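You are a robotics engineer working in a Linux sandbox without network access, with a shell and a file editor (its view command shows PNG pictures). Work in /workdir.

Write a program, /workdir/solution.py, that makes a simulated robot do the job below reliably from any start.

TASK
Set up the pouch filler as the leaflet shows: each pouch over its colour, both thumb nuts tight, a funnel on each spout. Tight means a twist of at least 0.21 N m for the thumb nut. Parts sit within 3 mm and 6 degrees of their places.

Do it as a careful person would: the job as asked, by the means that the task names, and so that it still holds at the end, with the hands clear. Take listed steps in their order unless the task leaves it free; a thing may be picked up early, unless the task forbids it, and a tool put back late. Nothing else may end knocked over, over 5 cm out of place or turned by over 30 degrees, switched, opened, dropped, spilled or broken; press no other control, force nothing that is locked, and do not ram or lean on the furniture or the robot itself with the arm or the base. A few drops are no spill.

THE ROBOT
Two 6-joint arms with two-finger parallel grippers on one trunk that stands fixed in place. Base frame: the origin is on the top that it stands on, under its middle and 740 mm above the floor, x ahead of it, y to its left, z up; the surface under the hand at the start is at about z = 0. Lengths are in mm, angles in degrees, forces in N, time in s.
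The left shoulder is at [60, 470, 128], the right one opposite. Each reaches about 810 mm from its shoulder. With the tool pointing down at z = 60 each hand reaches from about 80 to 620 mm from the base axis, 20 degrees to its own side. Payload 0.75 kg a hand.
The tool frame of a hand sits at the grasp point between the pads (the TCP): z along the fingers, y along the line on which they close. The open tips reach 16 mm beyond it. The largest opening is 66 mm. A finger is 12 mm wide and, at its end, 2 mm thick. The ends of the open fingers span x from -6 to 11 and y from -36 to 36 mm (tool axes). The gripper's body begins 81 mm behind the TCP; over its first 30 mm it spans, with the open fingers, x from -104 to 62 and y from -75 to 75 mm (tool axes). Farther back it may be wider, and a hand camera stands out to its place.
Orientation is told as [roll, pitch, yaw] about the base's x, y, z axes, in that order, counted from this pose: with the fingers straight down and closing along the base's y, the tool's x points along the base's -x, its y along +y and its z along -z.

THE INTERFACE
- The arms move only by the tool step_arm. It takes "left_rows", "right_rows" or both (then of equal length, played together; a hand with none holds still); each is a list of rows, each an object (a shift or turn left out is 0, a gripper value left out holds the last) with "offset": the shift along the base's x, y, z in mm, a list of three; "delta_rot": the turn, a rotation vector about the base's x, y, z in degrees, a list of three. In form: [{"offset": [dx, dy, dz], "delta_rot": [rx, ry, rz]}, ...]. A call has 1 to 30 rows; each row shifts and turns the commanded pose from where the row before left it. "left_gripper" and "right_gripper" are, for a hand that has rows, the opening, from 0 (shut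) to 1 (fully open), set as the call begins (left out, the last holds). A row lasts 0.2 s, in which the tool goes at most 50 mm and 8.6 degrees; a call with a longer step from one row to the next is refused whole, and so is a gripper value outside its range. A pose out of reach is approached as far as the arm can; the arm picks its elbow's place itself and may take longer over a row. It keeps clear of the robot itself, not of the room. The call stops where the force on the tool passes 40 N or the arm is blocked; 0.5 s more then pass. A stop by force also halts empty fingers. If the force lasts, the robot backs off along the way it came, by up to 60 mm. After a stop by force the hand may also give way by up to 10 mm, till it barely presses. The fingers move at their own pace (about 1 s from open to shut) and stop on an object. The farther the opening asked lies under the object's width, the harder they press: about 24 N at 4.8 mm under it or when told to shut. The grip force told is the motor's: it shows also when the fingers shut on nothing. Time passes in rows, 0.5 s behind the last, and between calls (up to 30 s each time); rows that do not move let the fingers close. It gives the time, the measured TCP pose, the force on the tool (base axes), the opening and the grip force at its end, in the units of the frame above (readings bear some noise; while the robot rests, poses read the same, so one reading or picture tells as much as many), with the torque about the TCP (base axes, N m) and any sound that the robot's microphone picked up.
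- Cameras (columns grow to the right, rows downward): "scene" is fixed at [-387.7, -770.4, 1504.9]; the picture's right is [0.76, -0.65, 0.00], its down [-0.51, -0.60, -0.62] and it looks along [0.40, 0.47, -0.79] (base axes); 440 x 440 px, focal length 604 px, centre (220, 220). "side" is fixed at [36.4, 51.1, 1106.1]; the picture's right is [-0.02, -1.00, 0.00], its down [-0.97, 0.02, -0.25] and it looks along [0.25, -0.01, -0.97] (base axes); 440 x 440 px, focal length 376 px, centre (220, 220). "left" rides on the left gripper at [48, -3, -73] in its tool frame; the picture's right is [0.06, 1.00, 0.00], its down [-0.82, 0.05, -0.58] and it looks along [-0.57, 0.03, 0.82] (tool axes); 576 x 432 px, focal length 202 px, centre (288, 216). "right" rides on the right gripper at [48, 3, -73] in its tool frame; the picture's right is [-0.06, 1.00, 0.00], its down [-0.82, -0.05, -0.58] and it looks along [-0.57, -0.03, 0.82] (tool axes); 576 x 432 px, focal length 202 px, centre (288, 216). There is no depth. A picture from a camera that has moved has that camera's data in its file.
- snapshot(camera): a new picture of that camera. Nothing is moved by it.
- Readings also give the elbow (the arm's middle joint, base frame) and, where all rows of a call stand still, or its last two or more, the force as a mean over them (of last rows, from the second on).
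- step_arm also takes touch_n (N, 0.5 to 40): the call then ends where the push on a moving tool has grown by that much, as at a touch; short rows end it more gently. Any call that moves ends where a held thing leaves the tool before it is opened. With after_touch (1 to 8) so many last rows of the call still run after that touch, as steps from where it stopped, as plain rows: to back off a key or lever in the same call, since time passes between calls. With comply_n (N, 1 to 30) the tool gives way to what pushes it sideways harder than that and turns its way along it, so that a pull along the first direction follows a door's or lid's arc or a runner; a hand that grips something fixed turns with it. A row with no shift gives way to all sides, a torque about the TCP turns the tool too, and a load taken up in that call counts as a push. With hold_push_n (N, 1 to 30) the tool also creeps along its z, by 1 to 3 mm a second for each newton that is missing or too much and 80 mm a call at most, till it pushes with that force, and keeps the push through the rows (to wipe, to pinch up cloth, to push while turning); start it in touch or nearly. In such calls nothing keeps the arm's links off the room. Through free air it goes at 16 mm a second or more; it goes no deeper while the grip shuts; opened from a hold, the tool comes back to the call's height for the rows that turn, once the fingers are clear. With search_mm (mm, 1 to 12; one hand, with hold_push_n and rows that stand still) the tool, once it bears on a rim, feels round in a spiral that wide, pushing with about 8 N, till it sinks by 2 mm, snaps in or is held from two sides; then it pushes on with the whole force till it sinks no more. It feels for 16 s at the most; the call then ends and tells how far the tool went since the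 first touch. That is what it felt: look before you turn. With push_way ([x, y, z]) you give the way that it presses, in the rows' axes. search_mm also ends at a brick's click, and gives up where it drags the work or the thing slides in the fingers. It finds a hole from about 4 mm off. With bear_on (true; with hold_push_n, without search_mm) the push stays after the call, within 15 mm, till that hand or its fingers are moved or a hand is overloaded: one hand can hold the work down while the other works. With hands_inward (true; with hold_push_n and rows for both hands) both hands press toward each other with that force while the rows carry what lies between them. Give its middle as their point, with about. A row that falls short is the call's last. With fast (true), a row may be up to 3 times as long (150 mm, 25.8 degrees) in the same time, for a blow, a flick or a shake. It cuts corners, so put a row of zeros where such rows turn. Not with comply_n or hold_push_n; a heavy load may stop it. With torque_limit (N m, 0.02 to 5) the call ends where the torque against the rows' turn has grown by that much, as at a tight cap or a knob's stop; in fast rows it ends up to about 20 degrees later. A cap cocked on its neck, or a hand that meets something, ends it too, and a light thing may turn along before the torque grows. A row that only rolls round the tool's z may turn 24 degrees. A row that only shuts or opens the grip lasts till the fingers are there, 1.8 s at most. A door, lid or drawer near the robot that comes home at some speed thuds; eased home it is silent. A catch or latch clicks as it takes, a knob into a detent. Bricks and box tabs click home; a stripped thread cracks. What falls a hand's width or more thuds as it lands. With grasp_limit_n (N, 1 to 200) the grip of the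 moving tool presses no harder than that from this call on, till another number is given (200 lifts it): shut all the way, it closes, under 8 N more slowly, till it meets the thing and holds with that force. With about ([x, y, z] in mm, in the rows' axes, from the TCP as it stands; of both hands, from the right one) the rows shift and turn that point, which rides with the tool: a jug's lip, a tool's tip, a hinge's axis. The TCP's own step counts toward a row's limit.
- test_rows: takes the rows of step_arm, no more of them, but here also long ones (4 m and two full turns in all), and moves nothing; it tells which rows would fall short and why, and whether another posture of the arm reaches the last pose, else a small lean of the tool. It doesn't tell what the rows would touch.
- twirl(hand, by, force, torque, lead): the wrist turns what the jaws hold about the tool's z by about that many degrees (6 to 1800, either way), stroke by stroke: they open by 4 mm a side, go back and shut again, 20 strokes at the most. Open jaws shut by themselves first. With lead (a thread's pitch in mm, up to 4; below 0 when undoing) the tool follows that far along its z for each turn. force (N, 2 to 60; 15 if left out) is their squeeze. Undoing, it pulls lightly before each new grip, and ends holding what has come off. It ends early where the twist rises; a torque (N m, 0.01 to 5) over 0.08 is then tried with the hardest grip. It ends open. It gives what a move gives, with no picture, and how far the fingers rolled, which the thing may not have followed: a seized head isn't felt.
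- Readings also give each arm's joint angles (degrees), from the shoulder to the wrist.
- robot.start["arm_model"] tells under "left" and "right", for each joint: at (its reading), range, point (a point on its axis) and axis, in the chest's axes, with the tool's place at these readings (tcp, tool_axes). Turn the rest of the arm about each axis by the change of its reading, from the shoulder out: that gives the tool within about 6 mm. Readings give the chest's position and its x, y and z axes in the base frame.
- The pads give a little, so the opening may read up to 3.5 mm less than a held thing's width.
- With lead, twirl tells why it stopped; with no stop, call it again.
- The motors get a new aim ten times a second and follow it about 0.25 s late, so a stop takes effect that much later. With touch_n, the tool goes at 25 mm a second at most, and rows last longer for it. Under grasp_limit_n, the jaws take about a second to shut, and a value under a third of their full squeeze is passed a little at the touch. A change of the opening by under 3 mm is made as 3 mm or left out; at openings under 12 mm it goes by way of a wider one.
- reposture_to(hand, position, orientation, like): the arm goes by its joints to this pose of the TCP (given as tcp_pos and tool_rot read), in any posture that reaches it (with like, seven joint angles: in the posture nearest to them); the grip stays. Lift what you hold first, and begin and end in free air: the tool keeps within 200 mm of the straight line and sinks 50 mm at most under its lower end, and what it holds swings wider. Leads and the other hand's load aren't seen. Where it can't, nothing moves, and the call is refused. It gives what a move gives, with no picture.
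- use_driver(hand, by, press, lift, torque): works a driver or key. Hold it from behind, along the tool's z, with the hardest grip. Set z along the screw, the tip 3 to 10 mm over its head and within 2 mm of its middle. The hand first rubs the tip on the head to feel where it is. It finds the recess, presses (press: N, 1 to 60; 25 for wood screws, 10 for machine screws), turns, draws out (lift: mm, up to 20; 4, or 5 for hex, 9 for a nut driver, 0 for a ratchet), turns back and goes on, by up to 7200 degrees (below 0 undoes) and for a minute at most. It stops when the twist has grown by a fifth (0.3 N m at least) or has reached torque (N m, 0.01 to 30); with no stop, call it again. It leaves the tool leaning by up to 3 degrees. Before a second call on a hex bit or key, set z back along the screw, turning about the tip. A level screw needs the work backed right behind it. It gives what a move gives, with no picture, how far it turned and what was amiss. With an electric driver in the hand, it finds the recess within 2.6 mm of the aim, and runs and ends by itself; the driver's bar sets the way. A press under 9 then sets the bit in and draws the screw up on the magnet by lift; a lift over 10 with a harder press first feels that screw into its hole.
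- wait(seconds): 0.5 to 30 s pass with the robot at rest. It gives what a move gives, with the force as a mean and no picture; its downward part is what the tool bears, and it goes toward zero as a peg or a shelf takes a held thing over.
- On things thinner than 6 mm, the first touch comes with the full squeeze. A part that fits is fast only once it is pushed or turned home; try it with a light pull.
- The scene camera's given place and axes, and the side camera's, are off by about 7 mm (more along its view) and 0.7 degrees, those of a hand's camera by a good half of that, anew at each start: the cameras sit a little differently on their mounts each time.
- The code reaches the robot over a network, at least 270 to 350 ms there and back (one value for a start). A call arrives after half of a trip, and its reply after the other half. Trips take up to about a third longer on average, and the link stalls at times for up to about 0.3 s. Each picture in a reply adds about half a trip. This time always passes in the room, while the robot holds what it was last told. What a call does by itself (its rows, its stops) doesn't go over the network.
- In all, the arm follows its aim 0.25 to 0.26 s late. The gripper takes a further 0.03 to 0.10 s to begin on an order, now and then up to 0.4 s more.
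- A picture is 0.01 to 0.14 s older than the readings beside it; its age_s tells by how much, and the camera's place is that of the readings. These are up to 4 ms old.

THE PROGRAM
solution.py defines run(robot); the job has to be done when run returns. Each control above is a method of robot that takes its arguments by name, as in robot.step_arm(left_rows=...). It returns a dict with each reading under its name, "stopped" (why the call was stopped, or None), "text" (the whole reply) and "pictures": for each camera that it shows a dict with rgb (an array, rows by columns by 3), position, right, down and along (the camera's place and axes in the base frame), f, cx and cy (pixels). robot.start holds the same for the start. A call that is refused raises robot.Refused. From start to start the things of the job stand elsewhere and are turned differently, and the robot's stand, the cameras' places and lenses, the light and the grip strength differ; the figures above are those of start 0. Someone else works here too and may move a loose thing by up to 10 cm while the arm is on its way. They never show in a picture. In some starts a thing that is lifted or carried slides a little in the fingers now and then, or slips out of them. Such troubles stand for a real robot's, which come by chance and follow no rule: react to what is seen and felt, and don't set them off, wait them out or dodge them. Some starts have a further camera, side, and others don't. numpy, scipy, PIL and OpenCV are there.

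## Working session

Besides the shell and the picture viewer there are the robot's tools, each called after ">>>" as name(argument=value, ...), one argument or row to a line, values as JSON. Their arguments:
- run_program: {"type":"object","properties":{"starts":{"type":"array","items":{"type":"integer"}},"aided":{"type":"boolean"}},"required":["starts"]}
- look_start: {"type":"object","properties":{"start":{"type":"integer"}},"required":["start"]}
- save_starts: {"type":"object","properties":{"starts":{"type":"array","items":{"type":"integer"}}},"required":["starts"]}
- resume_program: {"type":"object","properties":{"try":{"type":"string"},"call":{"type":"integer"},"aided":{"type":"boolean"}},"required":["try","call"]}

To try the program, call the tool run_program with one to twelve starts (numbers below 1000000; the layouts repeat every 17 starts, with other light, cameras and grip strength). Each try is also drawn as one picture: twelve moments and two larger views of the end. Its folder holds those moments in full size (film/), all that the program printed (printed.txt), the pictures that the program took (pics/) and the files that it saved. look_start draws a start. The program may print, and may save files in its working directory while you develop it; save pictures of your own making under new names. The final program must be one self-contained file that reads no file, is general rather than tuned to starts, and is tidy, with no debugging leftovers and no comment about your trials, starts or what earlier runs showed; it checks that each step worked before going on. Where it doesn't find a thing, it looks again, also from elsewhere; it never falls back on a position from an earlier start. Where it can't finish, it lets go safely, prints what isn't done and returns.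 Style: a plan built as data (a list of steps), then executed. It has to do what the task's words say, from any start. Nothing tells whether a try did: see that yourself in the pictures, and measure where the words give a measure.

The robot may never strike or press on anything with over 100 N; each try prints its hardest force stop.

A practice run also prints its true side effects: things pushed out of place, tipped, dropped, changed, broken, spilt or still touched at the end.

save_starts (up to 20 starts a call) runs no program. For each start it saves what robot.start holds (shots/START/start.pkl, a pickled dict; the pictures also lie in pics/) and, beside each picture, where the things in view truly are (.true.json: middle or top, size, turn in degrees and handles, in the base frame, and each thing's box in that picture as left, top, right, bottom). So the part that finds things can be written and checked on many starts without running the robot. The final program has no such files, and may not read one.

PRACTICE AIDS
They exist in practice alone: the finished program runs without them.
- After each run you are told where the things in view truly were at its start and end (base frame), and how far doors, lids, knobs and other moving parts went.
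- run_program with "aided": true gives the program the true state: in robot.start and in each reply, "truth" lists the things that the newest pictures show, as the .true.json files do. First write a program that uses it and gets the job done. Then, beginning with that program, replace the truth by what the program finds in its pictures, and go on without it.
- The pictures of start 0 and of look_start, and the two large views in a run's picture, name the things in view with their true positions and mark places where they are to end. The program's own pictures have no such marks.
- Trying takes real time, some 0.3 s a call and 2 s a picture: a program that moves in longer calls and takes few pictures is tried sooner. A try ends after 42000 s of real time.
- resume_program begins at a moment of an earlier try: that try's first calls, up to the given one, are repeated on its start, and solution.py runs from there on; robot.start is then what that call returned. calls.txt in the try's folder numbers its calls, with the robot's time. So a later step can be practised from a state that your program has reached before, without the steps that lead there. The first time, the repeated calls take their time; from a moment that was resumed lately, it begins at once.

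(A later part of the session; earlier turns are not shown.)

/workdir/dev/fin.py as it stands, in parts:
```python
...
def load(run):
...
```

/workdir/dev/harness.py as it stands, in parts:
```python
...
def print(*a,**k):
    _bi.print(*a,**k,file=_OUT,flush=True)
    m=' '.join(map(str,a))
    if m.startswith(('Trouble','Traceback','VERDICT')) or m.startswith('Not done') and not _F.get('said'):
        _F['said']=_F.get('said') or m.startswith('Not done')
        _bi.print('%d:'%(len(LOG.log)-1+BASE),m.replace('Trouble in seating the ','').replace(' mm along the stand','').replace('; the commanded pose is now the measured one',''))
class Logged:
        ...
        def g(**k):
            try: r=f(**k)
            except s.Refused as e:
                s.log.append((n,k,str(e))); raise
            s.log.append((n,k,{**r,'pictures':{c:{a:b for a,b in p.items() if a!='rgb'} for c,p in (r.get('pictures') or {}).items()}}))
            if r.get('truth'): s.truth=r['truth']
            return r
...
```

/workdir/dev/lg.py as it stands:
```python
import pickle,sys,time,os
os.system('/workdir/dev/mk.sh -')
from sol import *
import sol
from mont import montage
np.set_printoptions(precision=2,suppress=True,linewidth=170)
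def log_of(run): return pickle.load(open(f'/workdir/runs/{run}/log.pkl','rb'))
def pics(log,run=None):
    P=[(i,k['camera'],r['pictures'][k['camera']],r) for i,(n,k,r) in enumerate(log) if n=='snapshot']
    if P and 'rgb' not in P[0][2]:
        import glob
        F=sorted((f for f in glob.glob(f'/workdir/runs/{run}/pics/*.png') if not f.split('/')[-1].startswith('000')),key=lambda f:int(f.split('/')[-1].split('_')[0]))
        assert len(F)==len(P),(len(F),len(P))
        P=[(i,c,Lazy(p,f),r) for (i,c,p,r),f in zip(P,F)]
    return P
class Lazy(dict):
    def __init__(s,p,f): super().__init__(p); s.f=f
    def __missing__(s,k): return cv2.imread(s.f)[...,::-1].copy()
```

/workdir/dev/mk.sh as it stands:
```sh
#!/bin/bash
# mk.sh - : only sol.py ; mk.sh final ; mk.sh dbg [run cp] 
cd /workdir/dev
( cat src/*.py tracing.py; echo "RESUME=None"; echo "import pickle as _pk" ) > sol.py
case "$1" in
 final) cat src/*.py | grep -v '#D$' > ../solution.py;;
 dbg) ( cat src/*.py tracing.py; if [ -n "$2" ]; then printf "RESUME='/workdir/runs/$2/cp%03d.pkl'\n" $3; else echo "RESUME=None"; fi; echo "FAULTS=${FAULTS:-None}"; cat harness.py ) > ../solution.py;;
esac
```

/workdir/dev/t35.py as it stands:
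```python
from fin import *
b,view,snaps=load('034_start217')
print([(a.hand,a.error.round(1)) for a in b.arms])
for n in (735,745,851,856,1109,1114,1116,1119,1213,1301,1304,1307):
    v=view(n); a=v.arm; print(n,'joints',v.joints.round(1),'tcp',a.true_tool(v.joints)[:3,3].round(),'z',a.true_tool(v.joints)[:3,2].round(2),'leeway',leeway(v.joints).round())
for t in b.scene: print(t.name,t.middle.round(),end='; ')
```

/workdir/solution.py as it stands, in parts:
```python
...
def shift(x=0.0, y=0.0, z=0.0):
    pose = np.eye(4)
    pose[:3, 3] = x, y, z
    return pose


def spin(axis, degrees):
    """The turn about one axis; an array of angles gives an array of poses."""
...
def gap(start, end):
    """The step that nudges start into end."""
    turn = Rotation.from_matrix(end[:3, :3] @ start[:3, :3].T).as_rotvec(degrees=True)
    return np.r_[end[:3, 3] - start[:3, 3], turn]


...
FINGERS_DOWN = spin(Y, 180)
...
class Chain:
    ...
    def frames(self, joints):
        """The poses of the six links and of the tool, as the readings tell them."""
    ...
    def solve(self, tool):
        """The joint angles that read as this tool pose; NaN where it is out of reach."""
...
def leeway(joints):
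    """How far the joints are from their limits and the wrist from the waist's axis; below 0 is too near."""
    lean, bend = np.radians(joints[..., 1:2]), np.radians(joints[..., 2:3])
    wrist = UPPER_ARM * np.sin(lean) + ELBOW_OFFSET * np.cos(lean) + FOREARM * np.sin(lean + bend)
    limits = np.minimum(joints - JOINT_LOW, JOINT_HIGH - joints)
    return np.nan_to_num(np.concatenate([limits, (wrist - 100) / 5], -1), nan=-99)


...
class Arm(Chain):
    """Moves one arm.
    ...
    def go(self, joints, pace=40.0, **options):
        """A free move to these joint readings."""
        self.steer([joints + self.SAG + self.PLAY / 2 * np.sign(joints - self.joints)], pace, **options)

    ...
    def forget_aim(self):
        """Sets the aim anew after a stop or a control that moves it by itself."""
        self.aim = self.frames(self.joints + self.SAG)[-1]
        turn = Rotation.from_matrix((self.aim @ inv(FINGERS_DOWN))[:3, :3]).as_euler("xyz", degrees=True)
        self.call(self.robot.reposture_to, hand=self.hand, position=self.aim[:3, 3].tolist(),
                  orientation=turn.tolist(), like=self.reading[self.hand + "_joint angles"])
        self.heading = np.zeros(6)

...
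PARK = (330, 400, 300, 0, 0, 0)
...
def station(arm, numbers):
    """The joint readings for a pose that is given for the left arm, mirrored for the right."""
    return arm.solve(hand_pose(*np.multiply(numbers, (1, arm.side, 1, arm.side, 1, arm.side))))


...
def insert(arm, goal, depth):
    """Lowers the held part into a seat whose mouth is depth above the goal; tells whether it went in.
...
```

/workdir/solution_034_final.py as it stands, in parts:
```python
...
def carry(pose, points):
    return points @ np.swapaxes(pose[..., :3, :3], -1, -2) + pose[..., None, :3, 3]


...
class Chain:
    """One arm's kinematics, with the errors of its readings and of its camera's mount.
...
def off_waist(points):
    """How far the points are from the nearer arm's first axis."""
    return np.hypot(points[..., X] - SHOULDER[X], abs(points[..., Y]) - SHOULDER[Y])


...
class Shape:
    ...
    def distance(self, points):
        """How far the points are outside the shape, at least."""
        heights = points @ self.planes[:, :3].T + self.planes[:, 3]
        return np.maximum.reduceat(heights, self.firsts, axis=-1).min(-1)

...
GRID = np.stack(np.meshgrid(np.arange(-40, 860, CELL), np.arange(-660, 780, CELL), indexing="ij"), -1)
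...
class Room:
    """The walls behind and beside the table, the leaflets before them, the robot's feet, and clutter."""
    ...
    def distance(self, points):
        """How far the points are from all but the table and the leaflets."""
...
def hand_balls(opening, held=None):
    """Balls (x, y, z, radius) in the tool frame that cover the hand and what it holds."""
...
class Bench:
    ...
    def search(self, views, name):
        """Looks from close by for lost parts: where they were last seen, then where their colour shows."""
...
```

```bash
cd /workdir/dev; cat calls.py | head -30; ls ../runs/034_start217 | head; python3 calls.py 034_start217 1105 1125 | cut -c1-330; sed -n '1105,1112p' ../runs/034_start217/calls.txt | cut -c1-600; cat ../runs/034_start217/printed.txt | head -40
```

```text
from lg import *
L=log_of(sys.argv[1]); a,b=int(sys.argv[2]),int(sys.argv[3])
for i,(n,k,r) in list(enumerate(L))[a:b]:
    if isinstance(r,str): print(i,n,'REFUSED',r); continue
    h=k.get('hand') or ('left' if 'left_rows' in k else 'right')
    if n=='snapshot': print(i,'snap'); continue
    rows=k.get(h+'_rows',[]); tot=np.sum([x['offset'] for x in rows],0) if rows else ''
    ex={a:b for a,b in r.items() if not a.startswith(('left','right','chest','text','truth','pictures','time')) and b is not None}
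    print(i,n[:4],h[0],len(rows),tot,{a:(round(b,2) if isinstance(b,float) else b) for a,b in k.items() if 'rows' not in a and a not in('hand','like','position','orientation') and b is not None} or '','t%.0f'%r['time'],r[h+'_tcp_pos'],r[h+'_force'],'w',r[h+'_gripper_width'],r[h+'_finger_force'],ex or '')
    if len(sys.argv)>4: print('    ',r['text'][:int(sys.argv[4])].replace('\n',' | '))
calls.txt
film
film.png
pics
printed.txt
solution.py
1105 2291.5 s step_arm
1106 2293.3 s step_arm
1107 2294.6 s step_arm
1108 2296.4 s step_arm
1109 2296.7 s snapshot
1110 2298.9 s step_arm
1111 2306.2 s step_arm
1112 2309.0 s step_arm
Trouble in seating the rack at +0 mm along the stand: stopped in row 6 (right hand): the held thing left the tool; the commanded pose is now the measured one
Trouble in seating the rack at +0 mm along the stand: the fingers missed the rack
Trouble in seating the kale at +86 mm along the stand: stopped in row 8 (right hand): the held thing left the tool; the commanded pose is now the measured one
Trouble in seating the kale at +28 mm along the stand: the kale did not stay where it was set down
Trouble in seating the carrot at -86 mm along the stand: the fingers did not get around the carrot
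Trouble in seating the carrot at -86 mm along the stand: the fingers did not get around the carrot
Trouble in seating the carrot at -86 mm along the stand: the fingers did not get around the carrot
Trouble in seating the carrot at -86 mm along the stand: the fingers did not get around the carrot
Trouble in seating the carrot at -86 mm along the stand: the fingers did not get around the carrot
Trouble in seating the carrot at -86 mm along the stand: the fingers did not get around the carrot
Trouble in seating the carrot at -86 mm along the stand: the fingers did not get around the carrot
Not done: seating the carrot at -86 mm along the stand
Not done: seating the bridge at +0 mm along the stand
Not done: seating the nut at +150 mm along the stand
Not done: tightening the nut at +150 mm along the stand
Not done: seating the nut at -150 mm along the stand
Not done: tightening the nut at -150 mm along the stand
Not done: seating the funnel at -86 mm along the stand
Not done: seating the funnel at -28 mm along the stand
Not done: seating the funnel at +28 mm along the stand
Not done: seating the funnel at +86 mm along the stand
Not done: checking the finished fillerTraceback (most recent call last):
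  File "/workdir/dev/calls.py", line 2, in <module>
    L=log_of(sys.argv[1]); a,b=int(sys.argv[2]),int(sys.argv[3])
  File "/workdir/dev/lg.py", line 7, in log_of
    def log_of(run): return pickle.load(open(f'/workdir/runs/{run}/log.pkl','rb'))
                                        ~~~~^^^^^^^^^^^^^^^^^^^^^^^^^^^^^^^^^^^^^
FileNotFoundError: [Errno 2] No such file or directory: '/workdir/runs/034_start217/log.pkl'
```

```bash
cd /workdir/dev; cat fin.py; cat harness.py; cat tracing.py; python3 t35.py
```

```text
from lg import *
import glob,json
def load(run):
    d='/workdir/runs/'+run
    F=sorted((f for f in glob.glob(d+'/pics/*.png') if not f.split('/')[-1].startswith('000')),key=lambda f:int(f.split('/')[-1].split('_')[0]))
    snaps=[int(l.split()[0]) for l in open(d+'/calls.txt') if 'snapshot' in l]
    M=dict(zip(snaps,F))
    def pic(n):
        p=json.load(open(M[n][:-3]+'json')); p['rgb']=cv2.imread(M[n])[...,::-1].copy(); return M[n].split('_')[-1][:-4],p
    class R: start=pickle.load(open('/workdir/shots/%s/start.pkl'%run.split('start')[1],'rb'))
    b=Bench(R); A={a.hand:a for a in b.arms}; P=[pic(n) for n in snaps[:24]]; V=[]
    for a in b.arms:
        Q=[p for c,p in P if c==a.hand]; a.tone=table_tone(Q); V+=[View(a,p,66) for p in Q]
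    assert b.calibrate(V); b.interpret(V); b.note_stand()
    def view(n,w=66):
        c,p=pic(n); return View(A[c],p,w)
    return b,view,snaps


import pickle as _pk, time as _time, traceback as _tb, builtins as _bi
np.set_printoptions(precision=2,suppress=True,linewidth=170)
_OUT=open('out.txt','w')
def print(*a,**k):
    _bi.print(*a,**k,file=_OUT,flush=True)
    m=' '.join(map(str,a))
    if m.startswith(('Trouble','Traceback','VERDICT')) or m.startswith('Not done') and not _F.get('said'):
        _F['said']=_F.get('said') or m.startswith('Not done')
        _bi.print('%d:'%(len(LOG.log)-1+BASE),m.replace('Trouble in seating the ','').replace(' mm along the stand','').replace('; the commanded pose is now the measured one',''))
class Logged:
    def __init__(s,robot):
        s._r=robot; s.start=_pk.load(open(RESUME.rsplit('/',1)[0]+'/log.pkl','rb'))[0][2] if RESUME else robot.start; s.Refused=robot.Refused; s.log=[('start',{},s.start)]; s.truth={}
    def __getattr__(s,n):
        f=getattr(s._r,n)
        def g(**k):
            try: r=f(**k)
            except s.Refused as e:
                s.log.append((n,k,str(e))); raise
            s.log.append((n,k,{**r,'pictures':{c:{a:b for a,b in p.items() if a!='rgb'} for c,p in (r.get('pictures') or {}).items()}}))
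            if r.get('truth'): s.truth=r['truth']
            return r
        return g
def verdict(T):
    st=[t for t in T if 'stand' in t['name']]
    if not st: return ''
    S=shift(*st[0]['centre'][:2],0)@spin(Z,st[0]['yaw']%180); out=[]
    for t in T:
        k=[k for k in ('rack','bridge','pouch','nut','small funnel') if k in t['name']]
        if not k: continue
        k=k[0]; p=carry(inv(S),np.array([t['centre']]))[0]
        xs={'rack':[0],'bridge':[0],'nut':[-150,150]}.get(k,SLOTS_X); x=min(xs,key=lambda x:abs(x-p[0]))
        d=p-(x,0,{'rack':28,'bridge':124,'pouch':72,'nut':139}.get(k,148)); y=(t['yaw']-st[0]['yaw']+90*(k=='pouch')+90)%180-90 if k in('rack','bridge','pouch') else 0
        out.append('%s%.1f%s%s'%(k[-6:][0],norm(d),'y%d'%y if abs(y)>1 else '','t%d'%t['tilt'] if t['tilt']>1 else ''))
    return ' '.join(out)
_play=Arm.play; _F=dict(thing=None,left=0,rng=None,n=0)
def _faulty(s,poses,opening=None,**o):
    if FAULTS and s.held and opening is None and len(poses)>=5:
        rng=_F['rng']=_F['rng'] or np.random.default_rng(int(abs(LOG.start['left_tcp_pos'][1]*1000+LOG.start['right_tcp_pos'][0]*10))+FAULTS[2])
        if _F['thing']!=id(s.held.pose) and _F['thing'] is not s.held or _F.get('free'):
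            _F.update(thing=s.held,free=False,left=int(rng.integers(2,6)) if rng.random()<FAULTS[0] and _F['n']<FAULTS[1] else -1)
        _F['left']-=1
        if _F['left']==0:
            _F['n']+=1; _play(s,poses[:int(rng.integers(1,len(poses)+1))]); _play(s,[s.aim]*3,min(s.opening+16,66)); _play(s,[s.aim]*3,0)
            raise Trouble('INJECTED drop of %s at %s'%(s.held.name,(s.tool@s.held.pose)[:3,3].round()))
    if not s.held: _F['free']=True
    return _play(s,poses,opening,**o)
Arm.play=_faulty
_possible=possible_moves
def possible_moves(b,plan,step):
    if FAULTS and FAULTS[3:] and FAULTS[3]:
        for t in b.loose(step.name):
            if tilt_of(t.pose)>60 and t not in strays(b) and not _F.get(t.name): _F[t.name]=1; yield b.planner.nudge(b.arms,t)
    yield from _possible(b,plan,step)
_nudge=nudge
def nudge(b,m):
    T=lambda:[(x['centre'],x['tilt']) for x in LOG.truth or [] if TN.get(m.thing.name,m.thing.name) in x['name'] and norm(x['centre']-m.thing.middle)<110]
    A=T(); _nudge(b,m); print('VERDICT nudge',m.thing.name,(m.place-m.pick)[:3,3].round(),A,T())
_insert=insert
def insert(arm,goal,depth):
    if FAULTS and FAULTS[4:] and arm.held.name=='funnel' and np.random.random()<FAULTS[4]:
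        a=np.random.random()*6.283; goal=shift(3.3*np.cos(a),3.3*np.sin(a))@goal; print('    BIAS %.0f'%np.degrees(a),end='')
    return _insert(arm,goal,depth)
_run=run
def run(robot):
    r=Logged(robot); globals()['LOG']=r; t0=_time.process_time()
    try: _run(r)
    except Exception: print('Traceback',_tb.format_exc()[-900:])
    finally: _pk.dump(r.log,open('log.pkl','wb'))
    print('VERDICT',verdict(r.truth),'cpu %.0f'%(_time.process_time()-t0))


TR=[]
def draw(v,scene,k=1,reach=2.5):
    im=cv2.resize(v.image[...,:3].astype(np.uint8),None,fx=k,fy=k,interpolation=cv2.INTER_CUBIC)
    for t in scene+v.fingers:
        if t.bearer not in(None,v.arm) or t.name=='leaflet': continue
        m=v.match(t,scene,reach)
        if m:
            for p,f,o in zip(v.project(m.points)[0],m.found,m.offsets):
                cv2.circle(im,tuple(np.round(((p+.5)*k-.5)*8).astype(int)),7 if k>1 else 5,(0,255,0) if f and abs(o)<.7 else (255,255,0) if f else (255,0,0),-1,shift=3)
    return im
TN={'funnel':'small funnel','kale':'kale pouch','carrot':'carrot pouch'}
def err(t,p):
    mid=carry(p,t.shape.middle[None])[0]
    c=[x for x in LOG.truth or [] if TN.get(t.name,t.name) in x['name']]
    if not c: return ''
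    c=min(c,key=lambda x:norm(x['centre']-mid)); d=(heading_of(p)-c['yaw']+90)%180-90
    return ' e%s y%.1f t%.1f/%s'%((mid-c['centre']-GAUGE).round(1),d if t.shape.period>45 else 0,tilt_of(p),c['tilt'])
GAUGE=np.zeros(3)
def trace(bench,view,*things):
    out=''; tag=__import__('sys')._getframe(2).f_code.co_name
    if tag=='views_of': return
    if tag=='seat' or tag=='measure': things=(max([bench.stand,*bench.seated],key=lambda t:support([view],bench.scene,t)[1]),)+things
    for t in things:
        if t: out+=' %s s%.2f/%d'%(t.name,*support([view],bench.scene,t))+err(t,view.tool@t.pose if t.bearer else t.pose)
    n=len(LOG.log)-1+BASE; print(' %d %s'%(n,tag),out,'slip',view.arm.slip.round(1))
    cv2.imwrite('t%03d_%s.jpg'%(n,tag),draw(view,bench.scene,2)[...,::-1])
def trace_survey(t,share,size):
    if share<.6: print('  survey',t.name,t.middle.round(),'%.2f/%d'%(share,size))
def trace_scene(b):
    global GAUGE
    c=[x for e in LOG.log if isinstance(e[2],dict) for x in e[2].get('truth') or [] if 'stand' in x['name']]
    if c and b.stand: GAUGE=np.r_[(b.stand.middle-c[-1]['centre'])[:2],0]
    print('scene',*['%s%s%s'%(t.name[:3],t.middle[:2].round().astype(int),'T%d'%tilt_of(t.pose) if tilt_of(t.pose)>3 else '') for t in b.scene if t not in b.seated and t.name in KINDS],'gauge',GAUGE[:2].round(1))
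BASE=0
def checkpoint(b,plan):
    n=len(LOG.log)-1+BASE; i=lambda t:b.scene.index(t) if t in b.scene else None
    D=dict(n=n,gauge=GAUGE,arms=[{k:v for k,v in a.__dict__.items() if k not in('robot','held')} for a in b.arms],busy=b.busy and b.busy.hand,
      scene=[(t.name,t.pose,t.shape.corners if t.name=='leaflet' else None) for t in b.scene],seated={i(t):p for t,p in b.seated.items()},
      room={k:v for k,v in b.room.__dict__.items() if k!='leaflets'},plan=[(s.name,i(getattr(s,'thing',None))) for s in plan])
    _pk.dump(D,open('cp%03d.pkl'%n,'wb')); print('cp',n,end=' ')
def restore(b,path=None):
    global GAUGE,BASE
    D=_pk.load(open(path or RESUME,'rb')); GAUGE=D['gauge']; BASE=D['n']
    for a,d in zip(b.arms,D['arms']): a.__dict__.update(d)
    b.busy=next((a for a in b.arms if a.hand==D['busy']),None)
    b.scene=[Thing(n,Shape(('pale',c)) if n=='leaflet' else KINDS[n][0],p) for n,p,c in D['scene']]
    b.seated={b.scene[i]:p for i,p in D['seated'].items()}; b.stand=b.loose('stand')[0]
    b.room=Room.__new__(Room); b.room.lasting=None; b.room.__dict__.update(D['room'])
    tk=((b.room.clutter<=-4)&b.room.within(25)).astype(np.uint8); tk=cv2.morphologyEx(tk,cv2.MORPH_OPEN,np.ones((3,3))); b.room.lasting=b.room.clutter=distances(tk)-distances(1-tk)-4
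    plan=make_plan(['carrot','carrot','kale','kale'])
    for s,(n,i) in zip(plan,D['plan']): s.thing=None if i is None else b.scene[i]
    return b,plan
FINDS=[]
def trace_find(scored): FINDS[:]=sorted(scored,key=lambda x:-x[0])
[('left', array([-0.1, -0.2, -0.3,  0.8, -0.5,  1.9,  0.2,  1. , -2.8, -7.1, -0.8,  4.1,  0.2, -0. , -0.3])), ('right', array([  0.1,   0.2,   0.1,  -0.3,  -0.5,  -4.1,  -0.1,  -1. ,   1.4, -10.5,  -0.7,  10.4,   0.5,  -0.2,   0.1]))]
735 joints [120.5  21.6 118.  -60.6 111.6 150.3] tcp [  76. -177.  153.] z [ 1.   -0.08 -0.02] leeway [50. 42. 50. 69.  8. 18. 52.]
745 joints [120.4  25.3 118.3 -60.2 109.9 153.6] tcp [  76. -176.  131.] z [ 1.   -0.07 -0.  ] leeway [50. 39. 50. 70. 10. 14. 52.]
851 joints [109.7 -27.9 152.9 -34.9  48.3 -89.1] tcp [  73. -256.   73.] z [ 0.33  0.33 -0.88] leeway [60. 67. 15. 95. 36. 79. 12.]
856 joints [110.6 -20.  158.  -45.3  37.7 -74.9] tcp [  71. -256.   33.] z [ 0.33  0.35 -0.88] leeway [59. 75. 10. 85. 26. 93. 11.]
1109 joints [ 85.2 -12.9 142.    9.7  60.8  42.1] tcp [  47. -278.   49.] z [-0.15 -0.15 -0.98] leeway [ 85.  77.  26. 120.  49. 126.  25.]
1114 joints [115.2 -29.4 149.5 -20.2  58.1 -90.6] tcp [  38. -286.   78.] z [ 0.24  0.18 -0.95] leeway [ 55.  66.  18. 110.  46.  77.  13.]
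1116 joints [114.3 -25.3 153.8 -22.6  48.4 -87.2] tcp [  38. -284.   48.] z [ 0.22  0.21 -0.95] leeway [ 56.  70.  14. 107.  36.  81.  12.]
1119 joints [115.7 -22.6 155.3 -25.2  45.4 -82.9] tcp [  38. -285.   35.] z [ 0.24  0.21 -0.95] leeway [ 54.  72.  13. 105.  33.  85.  12.]
1213 joints [115.3 -22.4 155.4 -23.9  45.5 -84.8] tcp [  37. -288.   33.] z [ 0.23  0.19 -0.95] leeway [ 55.  73.  13. 106.  34.  83.  12.]
1301 joints [115.  -37.  153.  -17.7  60.  -92.4] tcp [  42. -308.   80.] z [ 0.2   0.2  -0.96] leeway [ 55.  58.  15. 112.  48.  76.   7.]
1304 joints [114.3 -34.3 154.7 -16.4  55.6 -93.3] tcp [  38. -308.   65.] z [ 0.18  0.18 -0.97] leeway [ 56.  61.  13. 114.  44.  75.   8.]
1307 joints [114.3 -34.3 154.7 -16.4  55.6 -93.4] tcp [  38. -308.   64.] z [ 0.18  0.18 -0.97] leeway [ 56.  61.  13. 114.  44.  75.   8.]
bridge [229.  25.   5.]; leaflet [ 632. -480.  132.]; leaflet [628. -20. 132.]; stand [353. -17.  70.]; rack [195. 274.  19.]; holder [459. 329.   6.]; kale [ 477. -138.   61.]; kale [ 440. -309.   60.]; carrot [ 366. -230.   60.]; carrot [ 168. -247.   60.]; nut [484.  81.  10.]; nut [504.  14.  10.]; funnel [413. 366.  33.]; funnel [307. 392.  27.]; funnel [599. 264.  29.]; funnel [567. 440.  21.]; 
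```

```bash
cd /workdir/dev; cp -r src /workdir/src_034_backup; cat > probe_tail.py <<'EOF'

import pickle
def run(robot):
    arm = Arm(robot, "right")
    arm.forget_aim()
    arm.go(station(arm, PARK), opening=38)
    hover = np.array([114.3, -34.3, 154.7, -16.4, 55.6, -93.3])
    tool = shift(z=170) @ arm.frames(hover)[-1]
    start = shift(x=60, y=60) @ tool
    arm.go(arm.solve(start))
    print(arm.reading["right_tcp_pos"], arm.joints.round())
    out = []
    def test(poses):
        part = [arm.aim, *poses]
        steps = [gap(a, b).tolist() for a, b in zip(part, part[1:])]
        try:
            r = robot.test_rows(right_rows=[{"offset": s[:3], "delta_rot": s[3:]} for s in steps])
        except robot.Refused as e:
            return {"text": "REFUSED " + str(e)}
        return {k: v for k, v in r.items() if k != "pictures"}
    low = arm.frames(hover)[-1]
    r = test([shift(z=z) @ low for z in np.linspace(60, -56, 30)])
    print(r)
    low = arm.frames(np.array([115.7, -22.6, 155.3, -25.2, 45.4, -82.9]))[-1]
    r = test([shift(z=z) @ low for z in np.linspace(60, -27, 30)])
    print(r)
EOF
cat src/[a-f]_*.py probe_tail.py | grep -v '#D$' > ../solution.py; python3 -c "
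import sys; sys.path.insert(0,'/workdir'); import solution"
```

```text
(no output)
```

>>> run_program(
  starts=[217],
)

```text
start 217: the program ran to its end; ended at 13 s after 6 calls; force stops 0; side effects: none; picture: runs/036_start217/film.png
truly, at the start (base frame, mm): filling stand middle [351.0, -16.0, 71.0], turned -92.0 degrees; pouch rack middle [193.0, 275.0, 20.0], turned 175.0 degrees; blue bridge middle [227.0, 26.0, 5.0], turned -94.0 degrees; empty kale pouch middle [476.0, -137.0, 60.0], turned 124.0 degrees; small funnel middle [410.0, 368.0, 33.0], turned -84.0 degrees; empty kale pouch middle [439.0, -308.0, 60.0], turned -7.0 degrees; small funnel middle [564.0, 441.0, 20.0], turned 132.0 degrees; empty carrot pouch middle [167.0, -246.0, 60.0], turned 40.0 degrees; small funnel middle [305.0, 393.0, 28.0], turned 19.0 degrees; empty carrot pouch middle [364.0, -228.0, 60.0], turned 2.0 degrees; small funnel middle [597.0, 265.0, 28.0], turned -77.0 degrees; thumb nut middle [502.0, 16.0, 10.0], turned -90.0 degrees; thumb nut middle [482.0, 82.0, 10.0], turned 74.0 degrees; funnel holder middle [457.0, 331.0, 7.0], turned -84.0 degrees; leaflet middle [635.0, -19.0, 133.0], turned -89.0 degrees; auger middle [288.0, -460.0, 49.0], turned -90.0 degrees
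truly, at the end (base frame, mm): filling stand middle [351.0, -16.0, 71.0], turned -92.0 degrees; pouch rack middle [193.0, 275.0, 20.0], turned 175.0 degrees; blue bridge middle [227.0, 26.0, 5.0], turned -94.0 degrees; empty kale pouch middle [476.0, -137.0, 60.0], turned 124.0 degrees; small funnel middle [410.0, 368.0, 33.0], turned -84.0 degrees; empty kale pouch middle [439.0, -308.0, 60.0], turned -7.0 degrees; small funnel middle [564.0, 441.0, 20.0], turned 132.0 degrees; empty carrot pouch middle [167.0, -246.0, 60.0], turned 40.0 degrees; small funnel middle [305.0, 393.0, 28.0], turned 19.0 degrees; empty carrot pouch middle [364.0, -228.0, 60.0], turned 2.0 degrees; small funnel middle [597.0, 265.0, 28.0], turned -77.0 degrees; thumb nut middle [502.0, 16.0, 10.0], turned -90.0 degrees; thumb nut middle [482.0, 82.0, 10.0], turned 74.0 degrees; funnel holder middle [457.0, 331.0, 7.0], turned -84.0 degrees; auger middle [288.0, -460.0, 49.0], turned -90.0 degrees; leaflet middle [635.0, -19.0, 133.0], turned -89.0 degrees
[98.3, -249.0, 239.3] [  89.  -34.  120.  -10.   83. -127.]
{'stopped': None, 'text': "right hand would fall short: row 17, 18, 19, 20, 21, 22, 23, 24, 25, 26, 27, 28, 29, 30 (row 17: the arm would meet the robot's body; short by 4.0 mm and 0.0 degrees; no clear posture reaches the last pose from here; it does with the tool turned by [-23.0, -17.0, -7.0] degrees about the base axes)", 'right hand would fall short': "row 17, 18, 19, 20, 21, 22, 23, 24, 25, 26, 27, 28, 29, 30 (row 17: the arm would meet the robot's body; short by 4.0 mm and 0.0 degrees; no clear posture reaches the last pose from here; it does with the tool turned by [-23.0, -17.0, -7.0] degrees about the base axes)"}
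{'stopped': None, 'text': "right hand would fall short: row 25, 26, 27, 28, 29, 30 (row 25: the arm would meet the robot's body; short by 6.0 mm and 0.0 degrees; no clear posture reaches the last pose from here; it does with the tool turned by [-12.0, -8.0, -5.0] degrees about the base axes)", 'right hand would fall short': "row 25, 26, 27, 28, 29, 30 (row 25: the arm would meet the robot's body; short by 6.0 mm and 0.0 degrees; no clear posture reaches the last pose from here; it does with the tool turned by [-12.0, -8.0, -5.0] degrees about the base axes)"}
```

```bash
cd /workdir/dev; cat > probe_tail.py <<'EOF'

import pickle
def run(robot):
    seed = int(abs(robot.start["left_tcp_pos"][1] * 1000))
    rng = np.random.default_rng(seed)
    arm = Arm(robot, "right" if seed % 3 else "left")
    arm.forget_aim()
    arm.go(station(arm, (260, 260, 230, 0, 0, 0)), opening=38)
    out = []
    def test(poses):
        part = [arm.aim, *poses]
        steps = [gap(a, b).tolist() for a, b in zip(part, part[1:])]
        try:
            return robot.test_rows(**{arm.hand + "_rows": [{"offset": s[:3], "delta_rot": s[3:]} for s in steps]})["text"]
        except robot.Refused as e:
            return "REFUSED " + str(e)
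    while len(out) < 220:
        trunk = rng.random() < 0.25
        bearing = rng.uniform(-10, 115) if not trunk else rng.uniform(-100, 20)
        centre = np.array([60, -470, 0.]) if not trunk else np.zeros(3)
        out_dir = np.array([np.cos(np.radians(bearing)), np.sin(np.radians(bearing)), 0])
        p = centre + out_dir * (rng.uniform(90, 200) if not trunk else rng.uniform(20, 110)) + (0, 0, rng.uniform(10, 130))
        if arm.hand == "left":
            p, out_dir = p * (1, -1, 1), out_dir * (1, -1, 1)
        goal = shift(*p) @ spin(Z, rng.uniform(0, 360)) @ spin(Y, rng.uniform(0, 1) ** 1.5 * 70) @ spin(Z, rng.uniform(0, 360)) @ FINGERS_DOWN
        poses = np.array([shift(*(out_dir * d)) @ goal for d in np.linspace(130, 0, 27)])
        joints = arm.solve(poses)
        ok = leeway(joints).min(1) > -3
        if not ok[:10].all():
            continue
        n = len(ok) if ok.all() else int(np.argmin(ok))
        mid = arm.frames(np.array([arm.solve(arm.aim) + (joints[0] - arm.solve(arm.aim)) * s for s in (0.25, 0.5, 0.75)]))[-1]
        out.append((arm.hand, joints[:n], test([*mid, *poses[:n]])))
    pickle.dump(out, open("probe.pkl", "wb"))
    print(len(out), sum("short" in o[2] for o in out))
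EOF
cat src/[a-f]_*.py probe_tail.py | grep -v '#D$' > ../solution.py; python3 -c "
import sys; sys.path.insert(0,'/workdir'); import solution"
```

```text
(no output)
```

>>> run_program(
  starts=[217,218,219,220],
)

```text
start 217: the program ran to its end; ended at 74 s after 222 calls; force stops 0; side effects: none; picture: runs/037_start217/film.png
truly, at the start (base frame, mm): filling stand middle [351.0, -16.0, 71.0], turned -92.0 degrees; pouch rack middle [193.0, 275.0, 20.0], turned 175.0 degrees; blue bridge middle [227.0, 26.0, 5.0], turned -94.0 degrees; empty kale pouch middle [476.0, -137.0, 60.0], turned 124.0 degrees; small funnel middle [410.0, 368.0, 33.0], turned -84.0 degrees; empty kale pouch middle [439.0, -308.0, 60.0], turned -7.0 degrees; small funnel middle [564.0, 441.0, 20.0], turned 132.0 degrees; empty carrot pouch middle [167.0, -246.0, 60.0], turned 40.0 degrees; small funnel middle [305.0, 393.0, 28.0], turned 19.0 degrees; empty carrot pouch middle [364.0, -228.0, 60.0], turned 2.0 degrees; small funnel middle [597.0, 265.0, 28.0], turned -77.0 degrees; thumb nut middle [502.0, 16.0, 10.0], turned -90.0 degrees; thumb nut middle [482.0, 82.0, 10.0], turned 74.0 degrees; funnel holder middle [457.0, 331.0, 7.0], turned -84.0 degrees; leaflet middle [635.0, -19.0, 133.0], turned -89.0 degrees; auger middle [288.0, -460.0, 49.0], turned -90.0 degrees
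truly, at the end (base frame, mm): filling stand middle [351.0, -16.0, 71.0], turned -92.0 degrees; pouch rack middle [193.0, 275.0, 20.0], turned 175.0 degrees; blue bridge middle [227.0, 26.0, 5.0], turned -94.0 degrees; empty kale pouch middle [476.0, -137.0, 60.0], turned 124.0 degrees; small funnel middle [410.0, 368.0, 33.0], turned -84.0 degrees; empty kale pouch middle [439.0, -308.0, 60.0], turned -7.0 degrees; small funnel middle [564.0, 441.0, 20.0], turned 132.0 degrees; empty carrot pouch middle [167.0, -246.0, 60.0], turned 40.0 degrees; small funnel middle [305.0, 393.0, 28.0], turned 19.0 degrees; empty carrot pouch middle [364.0, -228.0, 60.0], turned 2.0 degrees; small funnel middle [597.0, 265.0, 28.0], turned -77.0 degrees; thumb nut middle [502.0, 16.0, 10.0], turned -90.0 degrees; thumb nut middle [482.0, 82.0, 10.0], turned 74.0 degrees; funnel holder middle [457.0, 331.0, 7.0], turned -84.0 degrees; auger middle [288.0, -460.0, 49.0], turned -90.0 degrees; pusher middle [398.0, -455.0, 39.0], turned -90.0 degrees
220 96

start 218: the program ran to its end; ended at 86 s after 222 calls; force stops 0; side effects: none; picture: runs/037_start218/film.png
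truly, at the start (base frame, mm): filling stand middle [347.0, 10.0, 71.0], turned -90.0 degrees; pouch rack middle [159.0, 313.0, 20.0], turned 24.0 degrees; blue bridge middle [240.0, -5.0, 5.0], turned -90.0 degrees; empty kale pouch middle [326.0, -242.0, 60.0], turned -62.0 degrees; small funnel middle [576.0, 293.0, 28.0], turned 114.0 degrees; empty kale pouch middle [481.0, -207.0, 60.0], turned -59.0 degrees; small funnel middle [494.0, 117.0, 28.0], turned 143.0 degrees; empty carrot pouch middle [176.0, -257.0, 60.0], turned 31.0 degrees; small funnel middle [491.0, -51.0, 28.0], turned -56.0 degrees; empty carrot pouch middle [110.0, -123.0, 60.0], turned 120.0 degrees; small funnel middle [439.0, 456.0, 28.0], turned -17.0 degrees; thumb nut middle [470.0, 43.0, 10.0], turned -81.0 degrees; thumb nut middle [402.0, -204.0, 10.0], turned -169.0 degrees; pusher middle [398.0, -455.0, 39.0], turned -90.0 degrees; auger middle [288.0, -460.0, 49.0], turned -90.0 degrees; leaflet middle [651.0, 8.0, 133.0], turned -89.0 degrees
truly, at the end (base frame, mm): filling stand middle [347.0, 10.0, 71.0], turned -90.0 degrees; pouch rack middle [159.0, 313.0, 20.0], turned 24.0 degrees; blue bridge middle [240.0, -5.0, 5.0], turned -90.0 degrees; empty kale pouch middle [326.0, -242.0, 60.0], turned -62.0 degrees; small funnel middle [576.0, 293.0, 28.0], turned 114.0 degrees; empty kale pouch middle [481.0, -207.0, 60.0], turned -59.0 degrees; small funnel middle [494.0, 117.0, 28.0], turned 143.0 degrees; empty carrot pouch middle [176.0, -257.0, 60.0], turned 31.0 degrees; small funnel middle [491.0, -51.0, 28.0], turned -56.0 degrees; empty carrot pouch middle [110.0, -123.0, 60.0], turned 120.0 degrees; small funnel middle [439.0, 456.0, 28.0], turned -17.0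 degrees; thumb nut middle [470.0, 43.0, 10.0], turned -81.0 degrees; thumb nut middle [402.0, -204.0, 10.0], turned -169.0 degrees; auger middle [288.0, -460.0, 49.0], turned -90.0 degrees; pusher middle [398.0, -455.0, 39.0], turned -90.0 degrees; leaflet middle [651.0, 8.0, 133.0], turned -89.0 degrees
220 112

start 219: the program ran to its end; ended at 70 s after 222 calls; force stops 0; side effects: none; picture: runs/037_start219/film.png
truly, at the start (base frame, mm): filling stand middle [364.0, -11.0, 71.0], turned -88.0 degrees; pouch rack middle [285.0, 334.0, 20.0], turned -88.0 degrees; blue bridge middle [241.0, 20.0, 5.0], turned -90.0 degrees; empty kale pouch middle [108.0, -47.0, 60.0], turned -18.0 degrees; small funnel middle [158.0, 269.0, 28.0], turned 18.0 degrees; empty kale pouch middle [467.0, -352.0, 60.0], turned -130.0 degrees; small funnel middle [393.0, 418.0, 28.0], turned -99.0 degrees; empty carrot pouch middle [219.0, -314.0, 60.0], turned -98.0 degrees; small funnel middle [395.0, 188.0, 24.0], turned 33.0 degrees; empty carrot pouch middle [319.0, -267.0, 60.0], turned -162.0 degrees; small funnel middle [597.0, 280.0, 28.0], turned 128.0 degrees; thumb nut middle [490.0, -193.0, 10.0], turned 71.0 degrees; thumb nut middle [483.0, -84.0, 10.0], turned -51.0 degrees; funnel holder middle [448.0, 295.0, 7.0], turned -90.0 degrees; leaflet middle [645.0, -11.0, 133.0], turned -90.0 degrees; pusher middle [398.0, -455.0, 39.0], turned -90.0 degrees
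truly, at the end (base frame, mm): filling stand middle [364.0, -11.0, 71.0], turned -88.0 degrees; pouch rack middle [285.0, 334.0, 20.0], turned -88.0 degrees; blue bridge middle [241.0, 20.0, 5.0], turned -90.0 degrees; empty kale pouch middle [108.0, -47.0, 60.0], turned -18.0 degrees; small funnel middle [158.0, 269.0, 28.0], turned 18.0 degrees; empty kale pouch middle [467.0, -352.0, 60.0], turned -130.0 degrees; small funnel middle [393.0, 418.0, 28.0], turned -99.0 degrees; empty carrot pouch middle [219.0, -314.0, 60.0], turned -98.0 degrees; small funnel middle [395.0, 188.0, 24.0], turned 33.0 degrees; empty carrot pouch middle [319.0, -267.0, 60.0], turned -162.0 degrees; small funnel middle [597.0, 280.0, 28.0], turned 128.0 degrees; thumb nut middle [490.0, -193.0, 10.0], turned 71.0 degrees; thumb nut middle [483.0, -84.0, 10.0], turned -51.0 degrees; auger middle [288.0, -460.0, 49.0], turned -90.0 degrees; funnel holder middle [448.0, 295.0, 7.0], turned -90.0 degrees; pusher middle [398.0, -455.0, 39.0], turned -90.0 degrees
220 115

start 220: the program ran to its end; ended at 86 s after 222 calls; force stops 0; side effects: none; picture: runs/037_start220/film.png
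truly, at the start (base frame, mm): filling stand middle [348.0, 9.0, 71.0], turned -88.0 degrees; pouch rack middle [105.0, 263.0, 20.0], turned -11.0 degrees; blue bridge middle [219.0, 4.0, 5.0], turned -84.0 degrees; empty kale pouch middle [63.0, -149.0, 60.0], turned -17.0 degrees; small funnel middle [282.0, 407.0, 28.0], turned 91.0 degrees; empty kale pouch middle [487.0, -304.0, 60.0], turned -118.0 degrees; small funnel middle [473.0, 482.0, 28.0], turned -130.0 degrees; empty carrot pouch middle [232.0, -287.0, 60.0], turned 31.0 degrees; small funnel middle [406.0, 253.0, 33.0], turned -90.0 degrees; empty carrot pouch middle [393.0, -279.0, 60.0], turned -84.0 degrees; small funnel middle [574.0, 334.0, 28.0], turned 40.0 degrees; thumb nut middle [348.0, 216.0, 10.0], turned 3.0 degrees; thumb nut middle [488.0, -57.0, 10.0], turned 101.0 degrees; funnel holder middle [448.0, 295.0, 7.0], turned -90.0 degrees; leaflet middle [638.0, 24.0, 133.0], turned -88.0 degrees; pusher middle [398.0, -455.0, 39.0], turned -90.0 degrees
truly, at the end (base frame, mm): filling stand middle [348.0, 9.0, 71.0], turned -88.0 degrees; pouch rack middle [105.0, 263.0, 20.0], turned -11.0 degrees; blue bridge middle [219.0, 4.0, 5.0], turned -84.0 degrees; empty kale pouch middle [63.0, -149.0, 60.0], turned -17.0 degrees; small funnel middle [282.0, 407.0, 28.0], turned 91.0 degrees; empty kale pouch middle [487.0, -304.0, 60.0], turned -118.0 degrees; small funnel middle [473.0, 482.0, 28.0], turned -130.0 degrees; empty carrot pouch middle [232.0, -287.0, 60.0], turned 31.0 degrees; small funnel middle [406.0, 253.0, 33.0], turned -90.0 degrees; empty carrot pouch middle [393.0, -279.0, 60.0], turned -84.0 degrees; small funnel middle [574.0, 334.0, 28.0], turned 40.0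 degrees; thumb nut middle [348.0, 216.0, 10.0], turned 3.0 degrees; thumb nut middle [488.0, -57.0, 10.0], turned 101.0 degrees; funnel holder middle [448.0, 295.0, 7.0], turned -90.0 degrees; auger middle [288.0, -460.0, 49.0], turned -90.0 degrees; pusher middle [398.0, -455.0, 39.0], turned -90.0 degrees
220 97
```

```bash
cd /workdir/dev; cp ../solution_034_final.py ../solution.py; ./mk.sh -; cat > t36.py <<'EOF'
from lg import *
import glob,re
D=[x for f in sorted(glob.glob('/workdir/runs/037_*/probe.pkl')) for x in pickle.load(open(f,'rb'))]
from collections import Counter
C=Counter(); free=[]; blocked=[]
for hand,J,text in D:
    m=re.search(r'row (\d+): ([^;)]*)',text)
    C[m.group(2) if m else text[:40]]+=1
    side=1 if hand=='left' else -1
    if not m: free+=[(side,j) for j in J]
    else:
        k=int(m.group(1))-4
        if k>=1 and 'body' in m.group(2) or 'itself' in m.group(2): 
            free+=[(side,j) for j in J[:k]]; blocked.append((side,J[k]))
if __name__=='__main__':
    print(C,len(free),len(blocked))
    room=Room.__new__(Room); room.back=room.side=999; room.clutter=np.full(GRID.shape[:2],999.)
    hb=hand_balls(38)
    for name,S in ('blocked',blocked),:
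        rows=[]
        for side,j in S:
            ch=Chain(side,np.eye(4)); F=ch.frames(j); P=carry(F[6],hb[:,:3]); g=room.distance(P)-hb[:,3]
            w=off_waist(P)-hb[:,3]; k=w.argmin(); tr=np.hypot(P[:,0],P[:,1])-hb[:,3]
            rows.append((g.min(),w[k],P[k,2],k,tr.min(),P[tr.argmin(),2],*j))
        rows=np.array(rows); np.set_printoptions(precision=0,suppress=True,linewidth=200,threshold=9999)
        print(np.percentile(rows[:,0],[0,10,25,50,75,90,100])); print(rows[rows[:,0].argsort()[::-1]][:60])
EOF
python3 t36.py
```

```text
Counter({'every row is in reach': 460, "the arm would meet the robot's body": 420}) 19908 404
[-71. -35. -18.   3.  14.  21.  34.]
[[  34.   74.  172.    0.  352.  234.   52.  -25.  149.  -24.   82.   40.]
 [  34.  111.  213.    1.  257.  205.  128.   -4.  137.  -10.   92. -154.]
 [  34.  112.   90.    9.  257.   72.   88.   -2.  154.  -58.   78.   15.]
 [  34.  112.   96.    1.  533.  126.  -41.   -1.  148.   61.   67.   97.]
 [  33.  111.   87.    1.  432.   75.   -7.   -5.  149.   42.   51.  101.]
 [  33.  111.   73.   42.  271.  142.   58.    1.  135.    1.   92.    3.]
 [  32.  115.   80.   28.  280.  189.   46.   -3.  134.    2.   89. -115.]
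 [  32.  110.   86.    1.  352.  127.   54.  -21.  159.  -67.   41.  -71.]
 [  31.  109.   87.   60.  405.  192.   24.   -9.  136.   -3.   89.  126.]
 [  30.  109.   81.    1.  215.   85.  105.  -23.  163.  -68.   27.  -64.]
 [  30.  101.  183.    4.  282.   77.   23.  -25.  162.   66.   54.  -21.]
 [  30.  108.   88.   42.  197.  160.  110.  -18.  140.    1.   85.   24.]
 [  30.   81.  226.    1.  293.  182.   59.  -14.  140.    4.   87.  164.]
 [  29.   70.  184.    0.  358.  182.   35.  -34.  148.   -4.   75.   17.]
 [  28.  106.   72.    0.  514.   43.  -55.   12.  151.   53.   73.  -75.]
 [  28.  110.  106.    5.  352.   57.    6.  -13.  153.   40.   68.   -4.]
 [  27.    8.  184.    1.  296.  194.  105.  -47.  155.  -28.   72. -141.]
 [  27.  106.   80.   28.  195.  166.   86.    7.  135.  -14.   94.  -81.]
 [  25.  103.  123.    1.  264.  183.  151.  -13.  148.  -45.   82.  -84.]
 [  25.   62.  161.    0.  234.  174.  123.  -33.  155.  -29.   73.   26.]
 [  25.  111.   52.   10.  406.  155.   18.  -12.  143.   -4.   76.  -27.]
 [  25.  101.  174.    9.  264.  168.  139.   -9.  147.  -36.   83.  -72.]
 [  25.  103.   78.   14.  264.  179.   53.    5.  140.   20.   85. -134.]
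 [  25.   87.  160.    0.  298.  164.   52.  -29.  150.    7.   67.   21.]
 [  24.  102.  116.    9.  270.  111.  171.  -11.  154.  -54.   83.   13.]
 [  24.  102.   77.   46.  342.   76.   22.   14.  139.   24.   91.   17.]
 [  23.   70.  158.    0.  374.  165.   30.  -38.  154.   -3.   63.  -20.]
 [  23.  101.  143.   41.  305.  165.   55.  -18.  145.  -14.   75. -105.]
 [  23.   95.  179.    4.  396.   95.    1.  -27.  163.   50.   40.  -88.]
 [  23.  113.   43.   28.  300.  109.   40.    4.  137.   -7.   81.  -80.]
 [  23.  101.  111.    5.  358.  100.   50.  -21.  156.  -38.   45.  143.]
 [  23.  101.   96.   47.  426.   46.  -18.   14.  142.   30.   87.   37.]
 [  23.  101.   91.    1.  211.   39.  103.  -22.  165. -102.   25. -102.]
 [  22.   69.  181.    0.  366.  184.   34.  -39.  150.   -5.   73.   31.]
 [  22.   59.  166.    1.  279.  117.  150.  -14.  151.  -35.   69. -153.]
 [  22.  100.  136.   72.  319.  153.   53.  -23.  145.   -8.   73.   63.]
 [  22.   74.  181.    5.  482.  139.  -55.  -18.  153.   48.   88.   53.]
 [  22.   46.  233.    1.  338.  200.   43.  -29.  145.    2.   84.  162.]
 [  22.   22.  172.    1.  279.  147.  117.  -36.  155.   -7.   62. -163.]
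 [  22.  100.  125.   15.  453.  190.  -12.  -10.  142.   17.   81. -103.]
 [  21.   99.  116.    9.  223.  134.   88.  -23.  156.   14.   39. -110.]
 [  21.   99.  110.    5.  228.  107.  125.  -28.  161.  -53.   39.  151.]
 [  21.   99.  103.    1.  228.  126.   71.  -19.  155.   22.   27.  132.]
 [  21.   81.  174.    1.  300.  139.   46.  -15.  147.   18.   83.  123.]
 [  21.   99.   97.    1.  469.  124.   -9.  -10.  152.   45.   35.  133.]
 [  21.   97.  169.    4.  228.  144.  117.  -24.  164.  -32.   29.   73.]
 [  21.   99.  161.    4.  347.   99.   26.  -22.  166.   81.   21.  -13.]
 [  21.   99.  147.    9.  454.   72.  -43.    1.  153.   48.   81. -114.]
 [  21.  106.  109.    9.  437.  116.   12.  -19.  155.  -23.   44.  -38.]
 [  20.   98.   91.    9.  250.   72.  103.  -14.  164.  -75.   58.    2.]
 [  20.   88.  149.   40.  247.  189.   47.  -11.  147.   28.   88.  -91.]
 [  20.  109.  102.    9.  424.  132.    6.  -19.  157.    4.   32.  -67.]
 [  20.  106.   67.   28.  360.   83.   29.   10.  133.  -11.   93.  -61.]
 [  20.  109.  116.    9.  251.  109.  126.  -15.  154.  -19.   45. -100.]
 [  20.   98.   92.    1.  221.  110.   68.  -11.  153.   39.   33.  125.]
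 [  20.  101.  114.    5.  445.  133.  -13.  -22.  155.   30.   53.   15.]
 [  20.   87.  170.    4.  233.   83.  123.  -26.  167.  -74.   43.  -36.]
 [  19.   84.  199.    9.  303.  211.   50.  -30.  145.    0.   76. -112.]
 [  19.   88.  192.    4.  241.   40.  106.  -35.  164.  -18.   23. -102.]
 [  19.   63.  153.    0.  227.  164.   99.  -34.  154.    3.   65.    4.]]
```

```bash
cd /workdir/dev; cat > t37.py <<'EOF'
from t36 import *
from scipy.optimize import minimize
np.set_printoptions(precision=1,suppress=True,linewidth=200)
def tools(S): 
    T=np.zeros((len(S),4,4)); s=np.array([x[0] for x in S]); J=np.array([x[1] for x in S])
    for side in(1,-1): T[s==side]=Chain(side,np.eye(4)).frames(J[s==side])[-1]
    return T,J,s
TF,JF,sF=tools(free); TB,JB,sB=tools(blocked)
nearw=lambda T: off_waist(T[:,:3,3])<np.hypot(T[:,0,3],T[:,1,3])
print('blocked near waist',nearw(TB).sum(),'near trunk',(~nearw(TB)).sum())
# least distances to the waist axis by height, for some tool points, among free poses
for p in [(0,0,0),(0,0,-50),(0,0,-100),(0,0,-150),(0,0,-200),(48,0,-88),(-82,0,-112),(0,55,-98),(0,-55,-98)]:
    P=carry(TF,np.array([p],float))[:,0]; w=off_waist(P); t=np.hypot(P[:,0],P[:,1])
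    print(p,'waist',[int(w[(P[:,2]>=z)&(P[:,2]<z+30)].min(initial=999)) for z in range(0,330,30)],'trunk',[int(t[(P[:,2]>=z)&(P[:,2]<z+30)].min(initial=999)) for z in range(0,330,30)])
EOF
python3 t37.py
```

```text
blocked near waist 269 near trunk 135
(0, 0, 0) waist [124, 123, 106, 91, 92, 999, 999, 999, 999, 999, 999] trunk [59, 61, 53, 26, 44, 999, 999, 999, 999, 999, 999]
(0, 0, -50) waist [347, 143, 135, 125, 100, 93, 999, 999, 999, 999, 999] trunk [105, 72, 69, 68, 51, 40, 999, 999, 999, 999, 999]
(0, 0, -100) waist [999, 180, 154, 138, 119, 103, 94, 93, 999, 999, 999] trunk [999, 151, 86, 78, 71, 55, 52, 52, 999, 999, 999]
(0, 0, -150) waist [999, 999, 155, 140, 113, 99, 101, 98, 92, 92, 999] trunk [999, 999, 195, 65, 104, 59, 45, 41, 44, 63, 999]
(0, 0, -200) waist [999, 999, 141, 151, 109, 97, 86, 103, 85, 85, 87] trunk [999, 999, 244, 154, 37, 83, 23, 28, 13, 36, 37]
(48, 0, -88) waist [162, 121, 115, 102, 69, 64, 51, 80, 999, 999, 999] trunk [164, 61, 45, 32, 22, 12, 10, 43, 999, 999, 999]
(-82, 0, -112) waist [185, 143, 137, 96, 70, 57, 43, 57, 61, 999, 999] trunk [134, 83, 67, 50, 37, 27, 24, 16, 6, 999, 999]
(0, 55, -98) waist [220, 135, 125, 103, 85, 64, 54, 38, 999, 999, 999] trunk [83, 118, 77, 51, 38, 30, 15, 12, 999, 999, 999]
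(0, -55, -98) waist [160, 131, 133, 115, 91, 72, 63, 63, 999, 999, 999] trunk [221, 89, 114, 53, 26, 31, 24, 9, 999, 999, 999]
```

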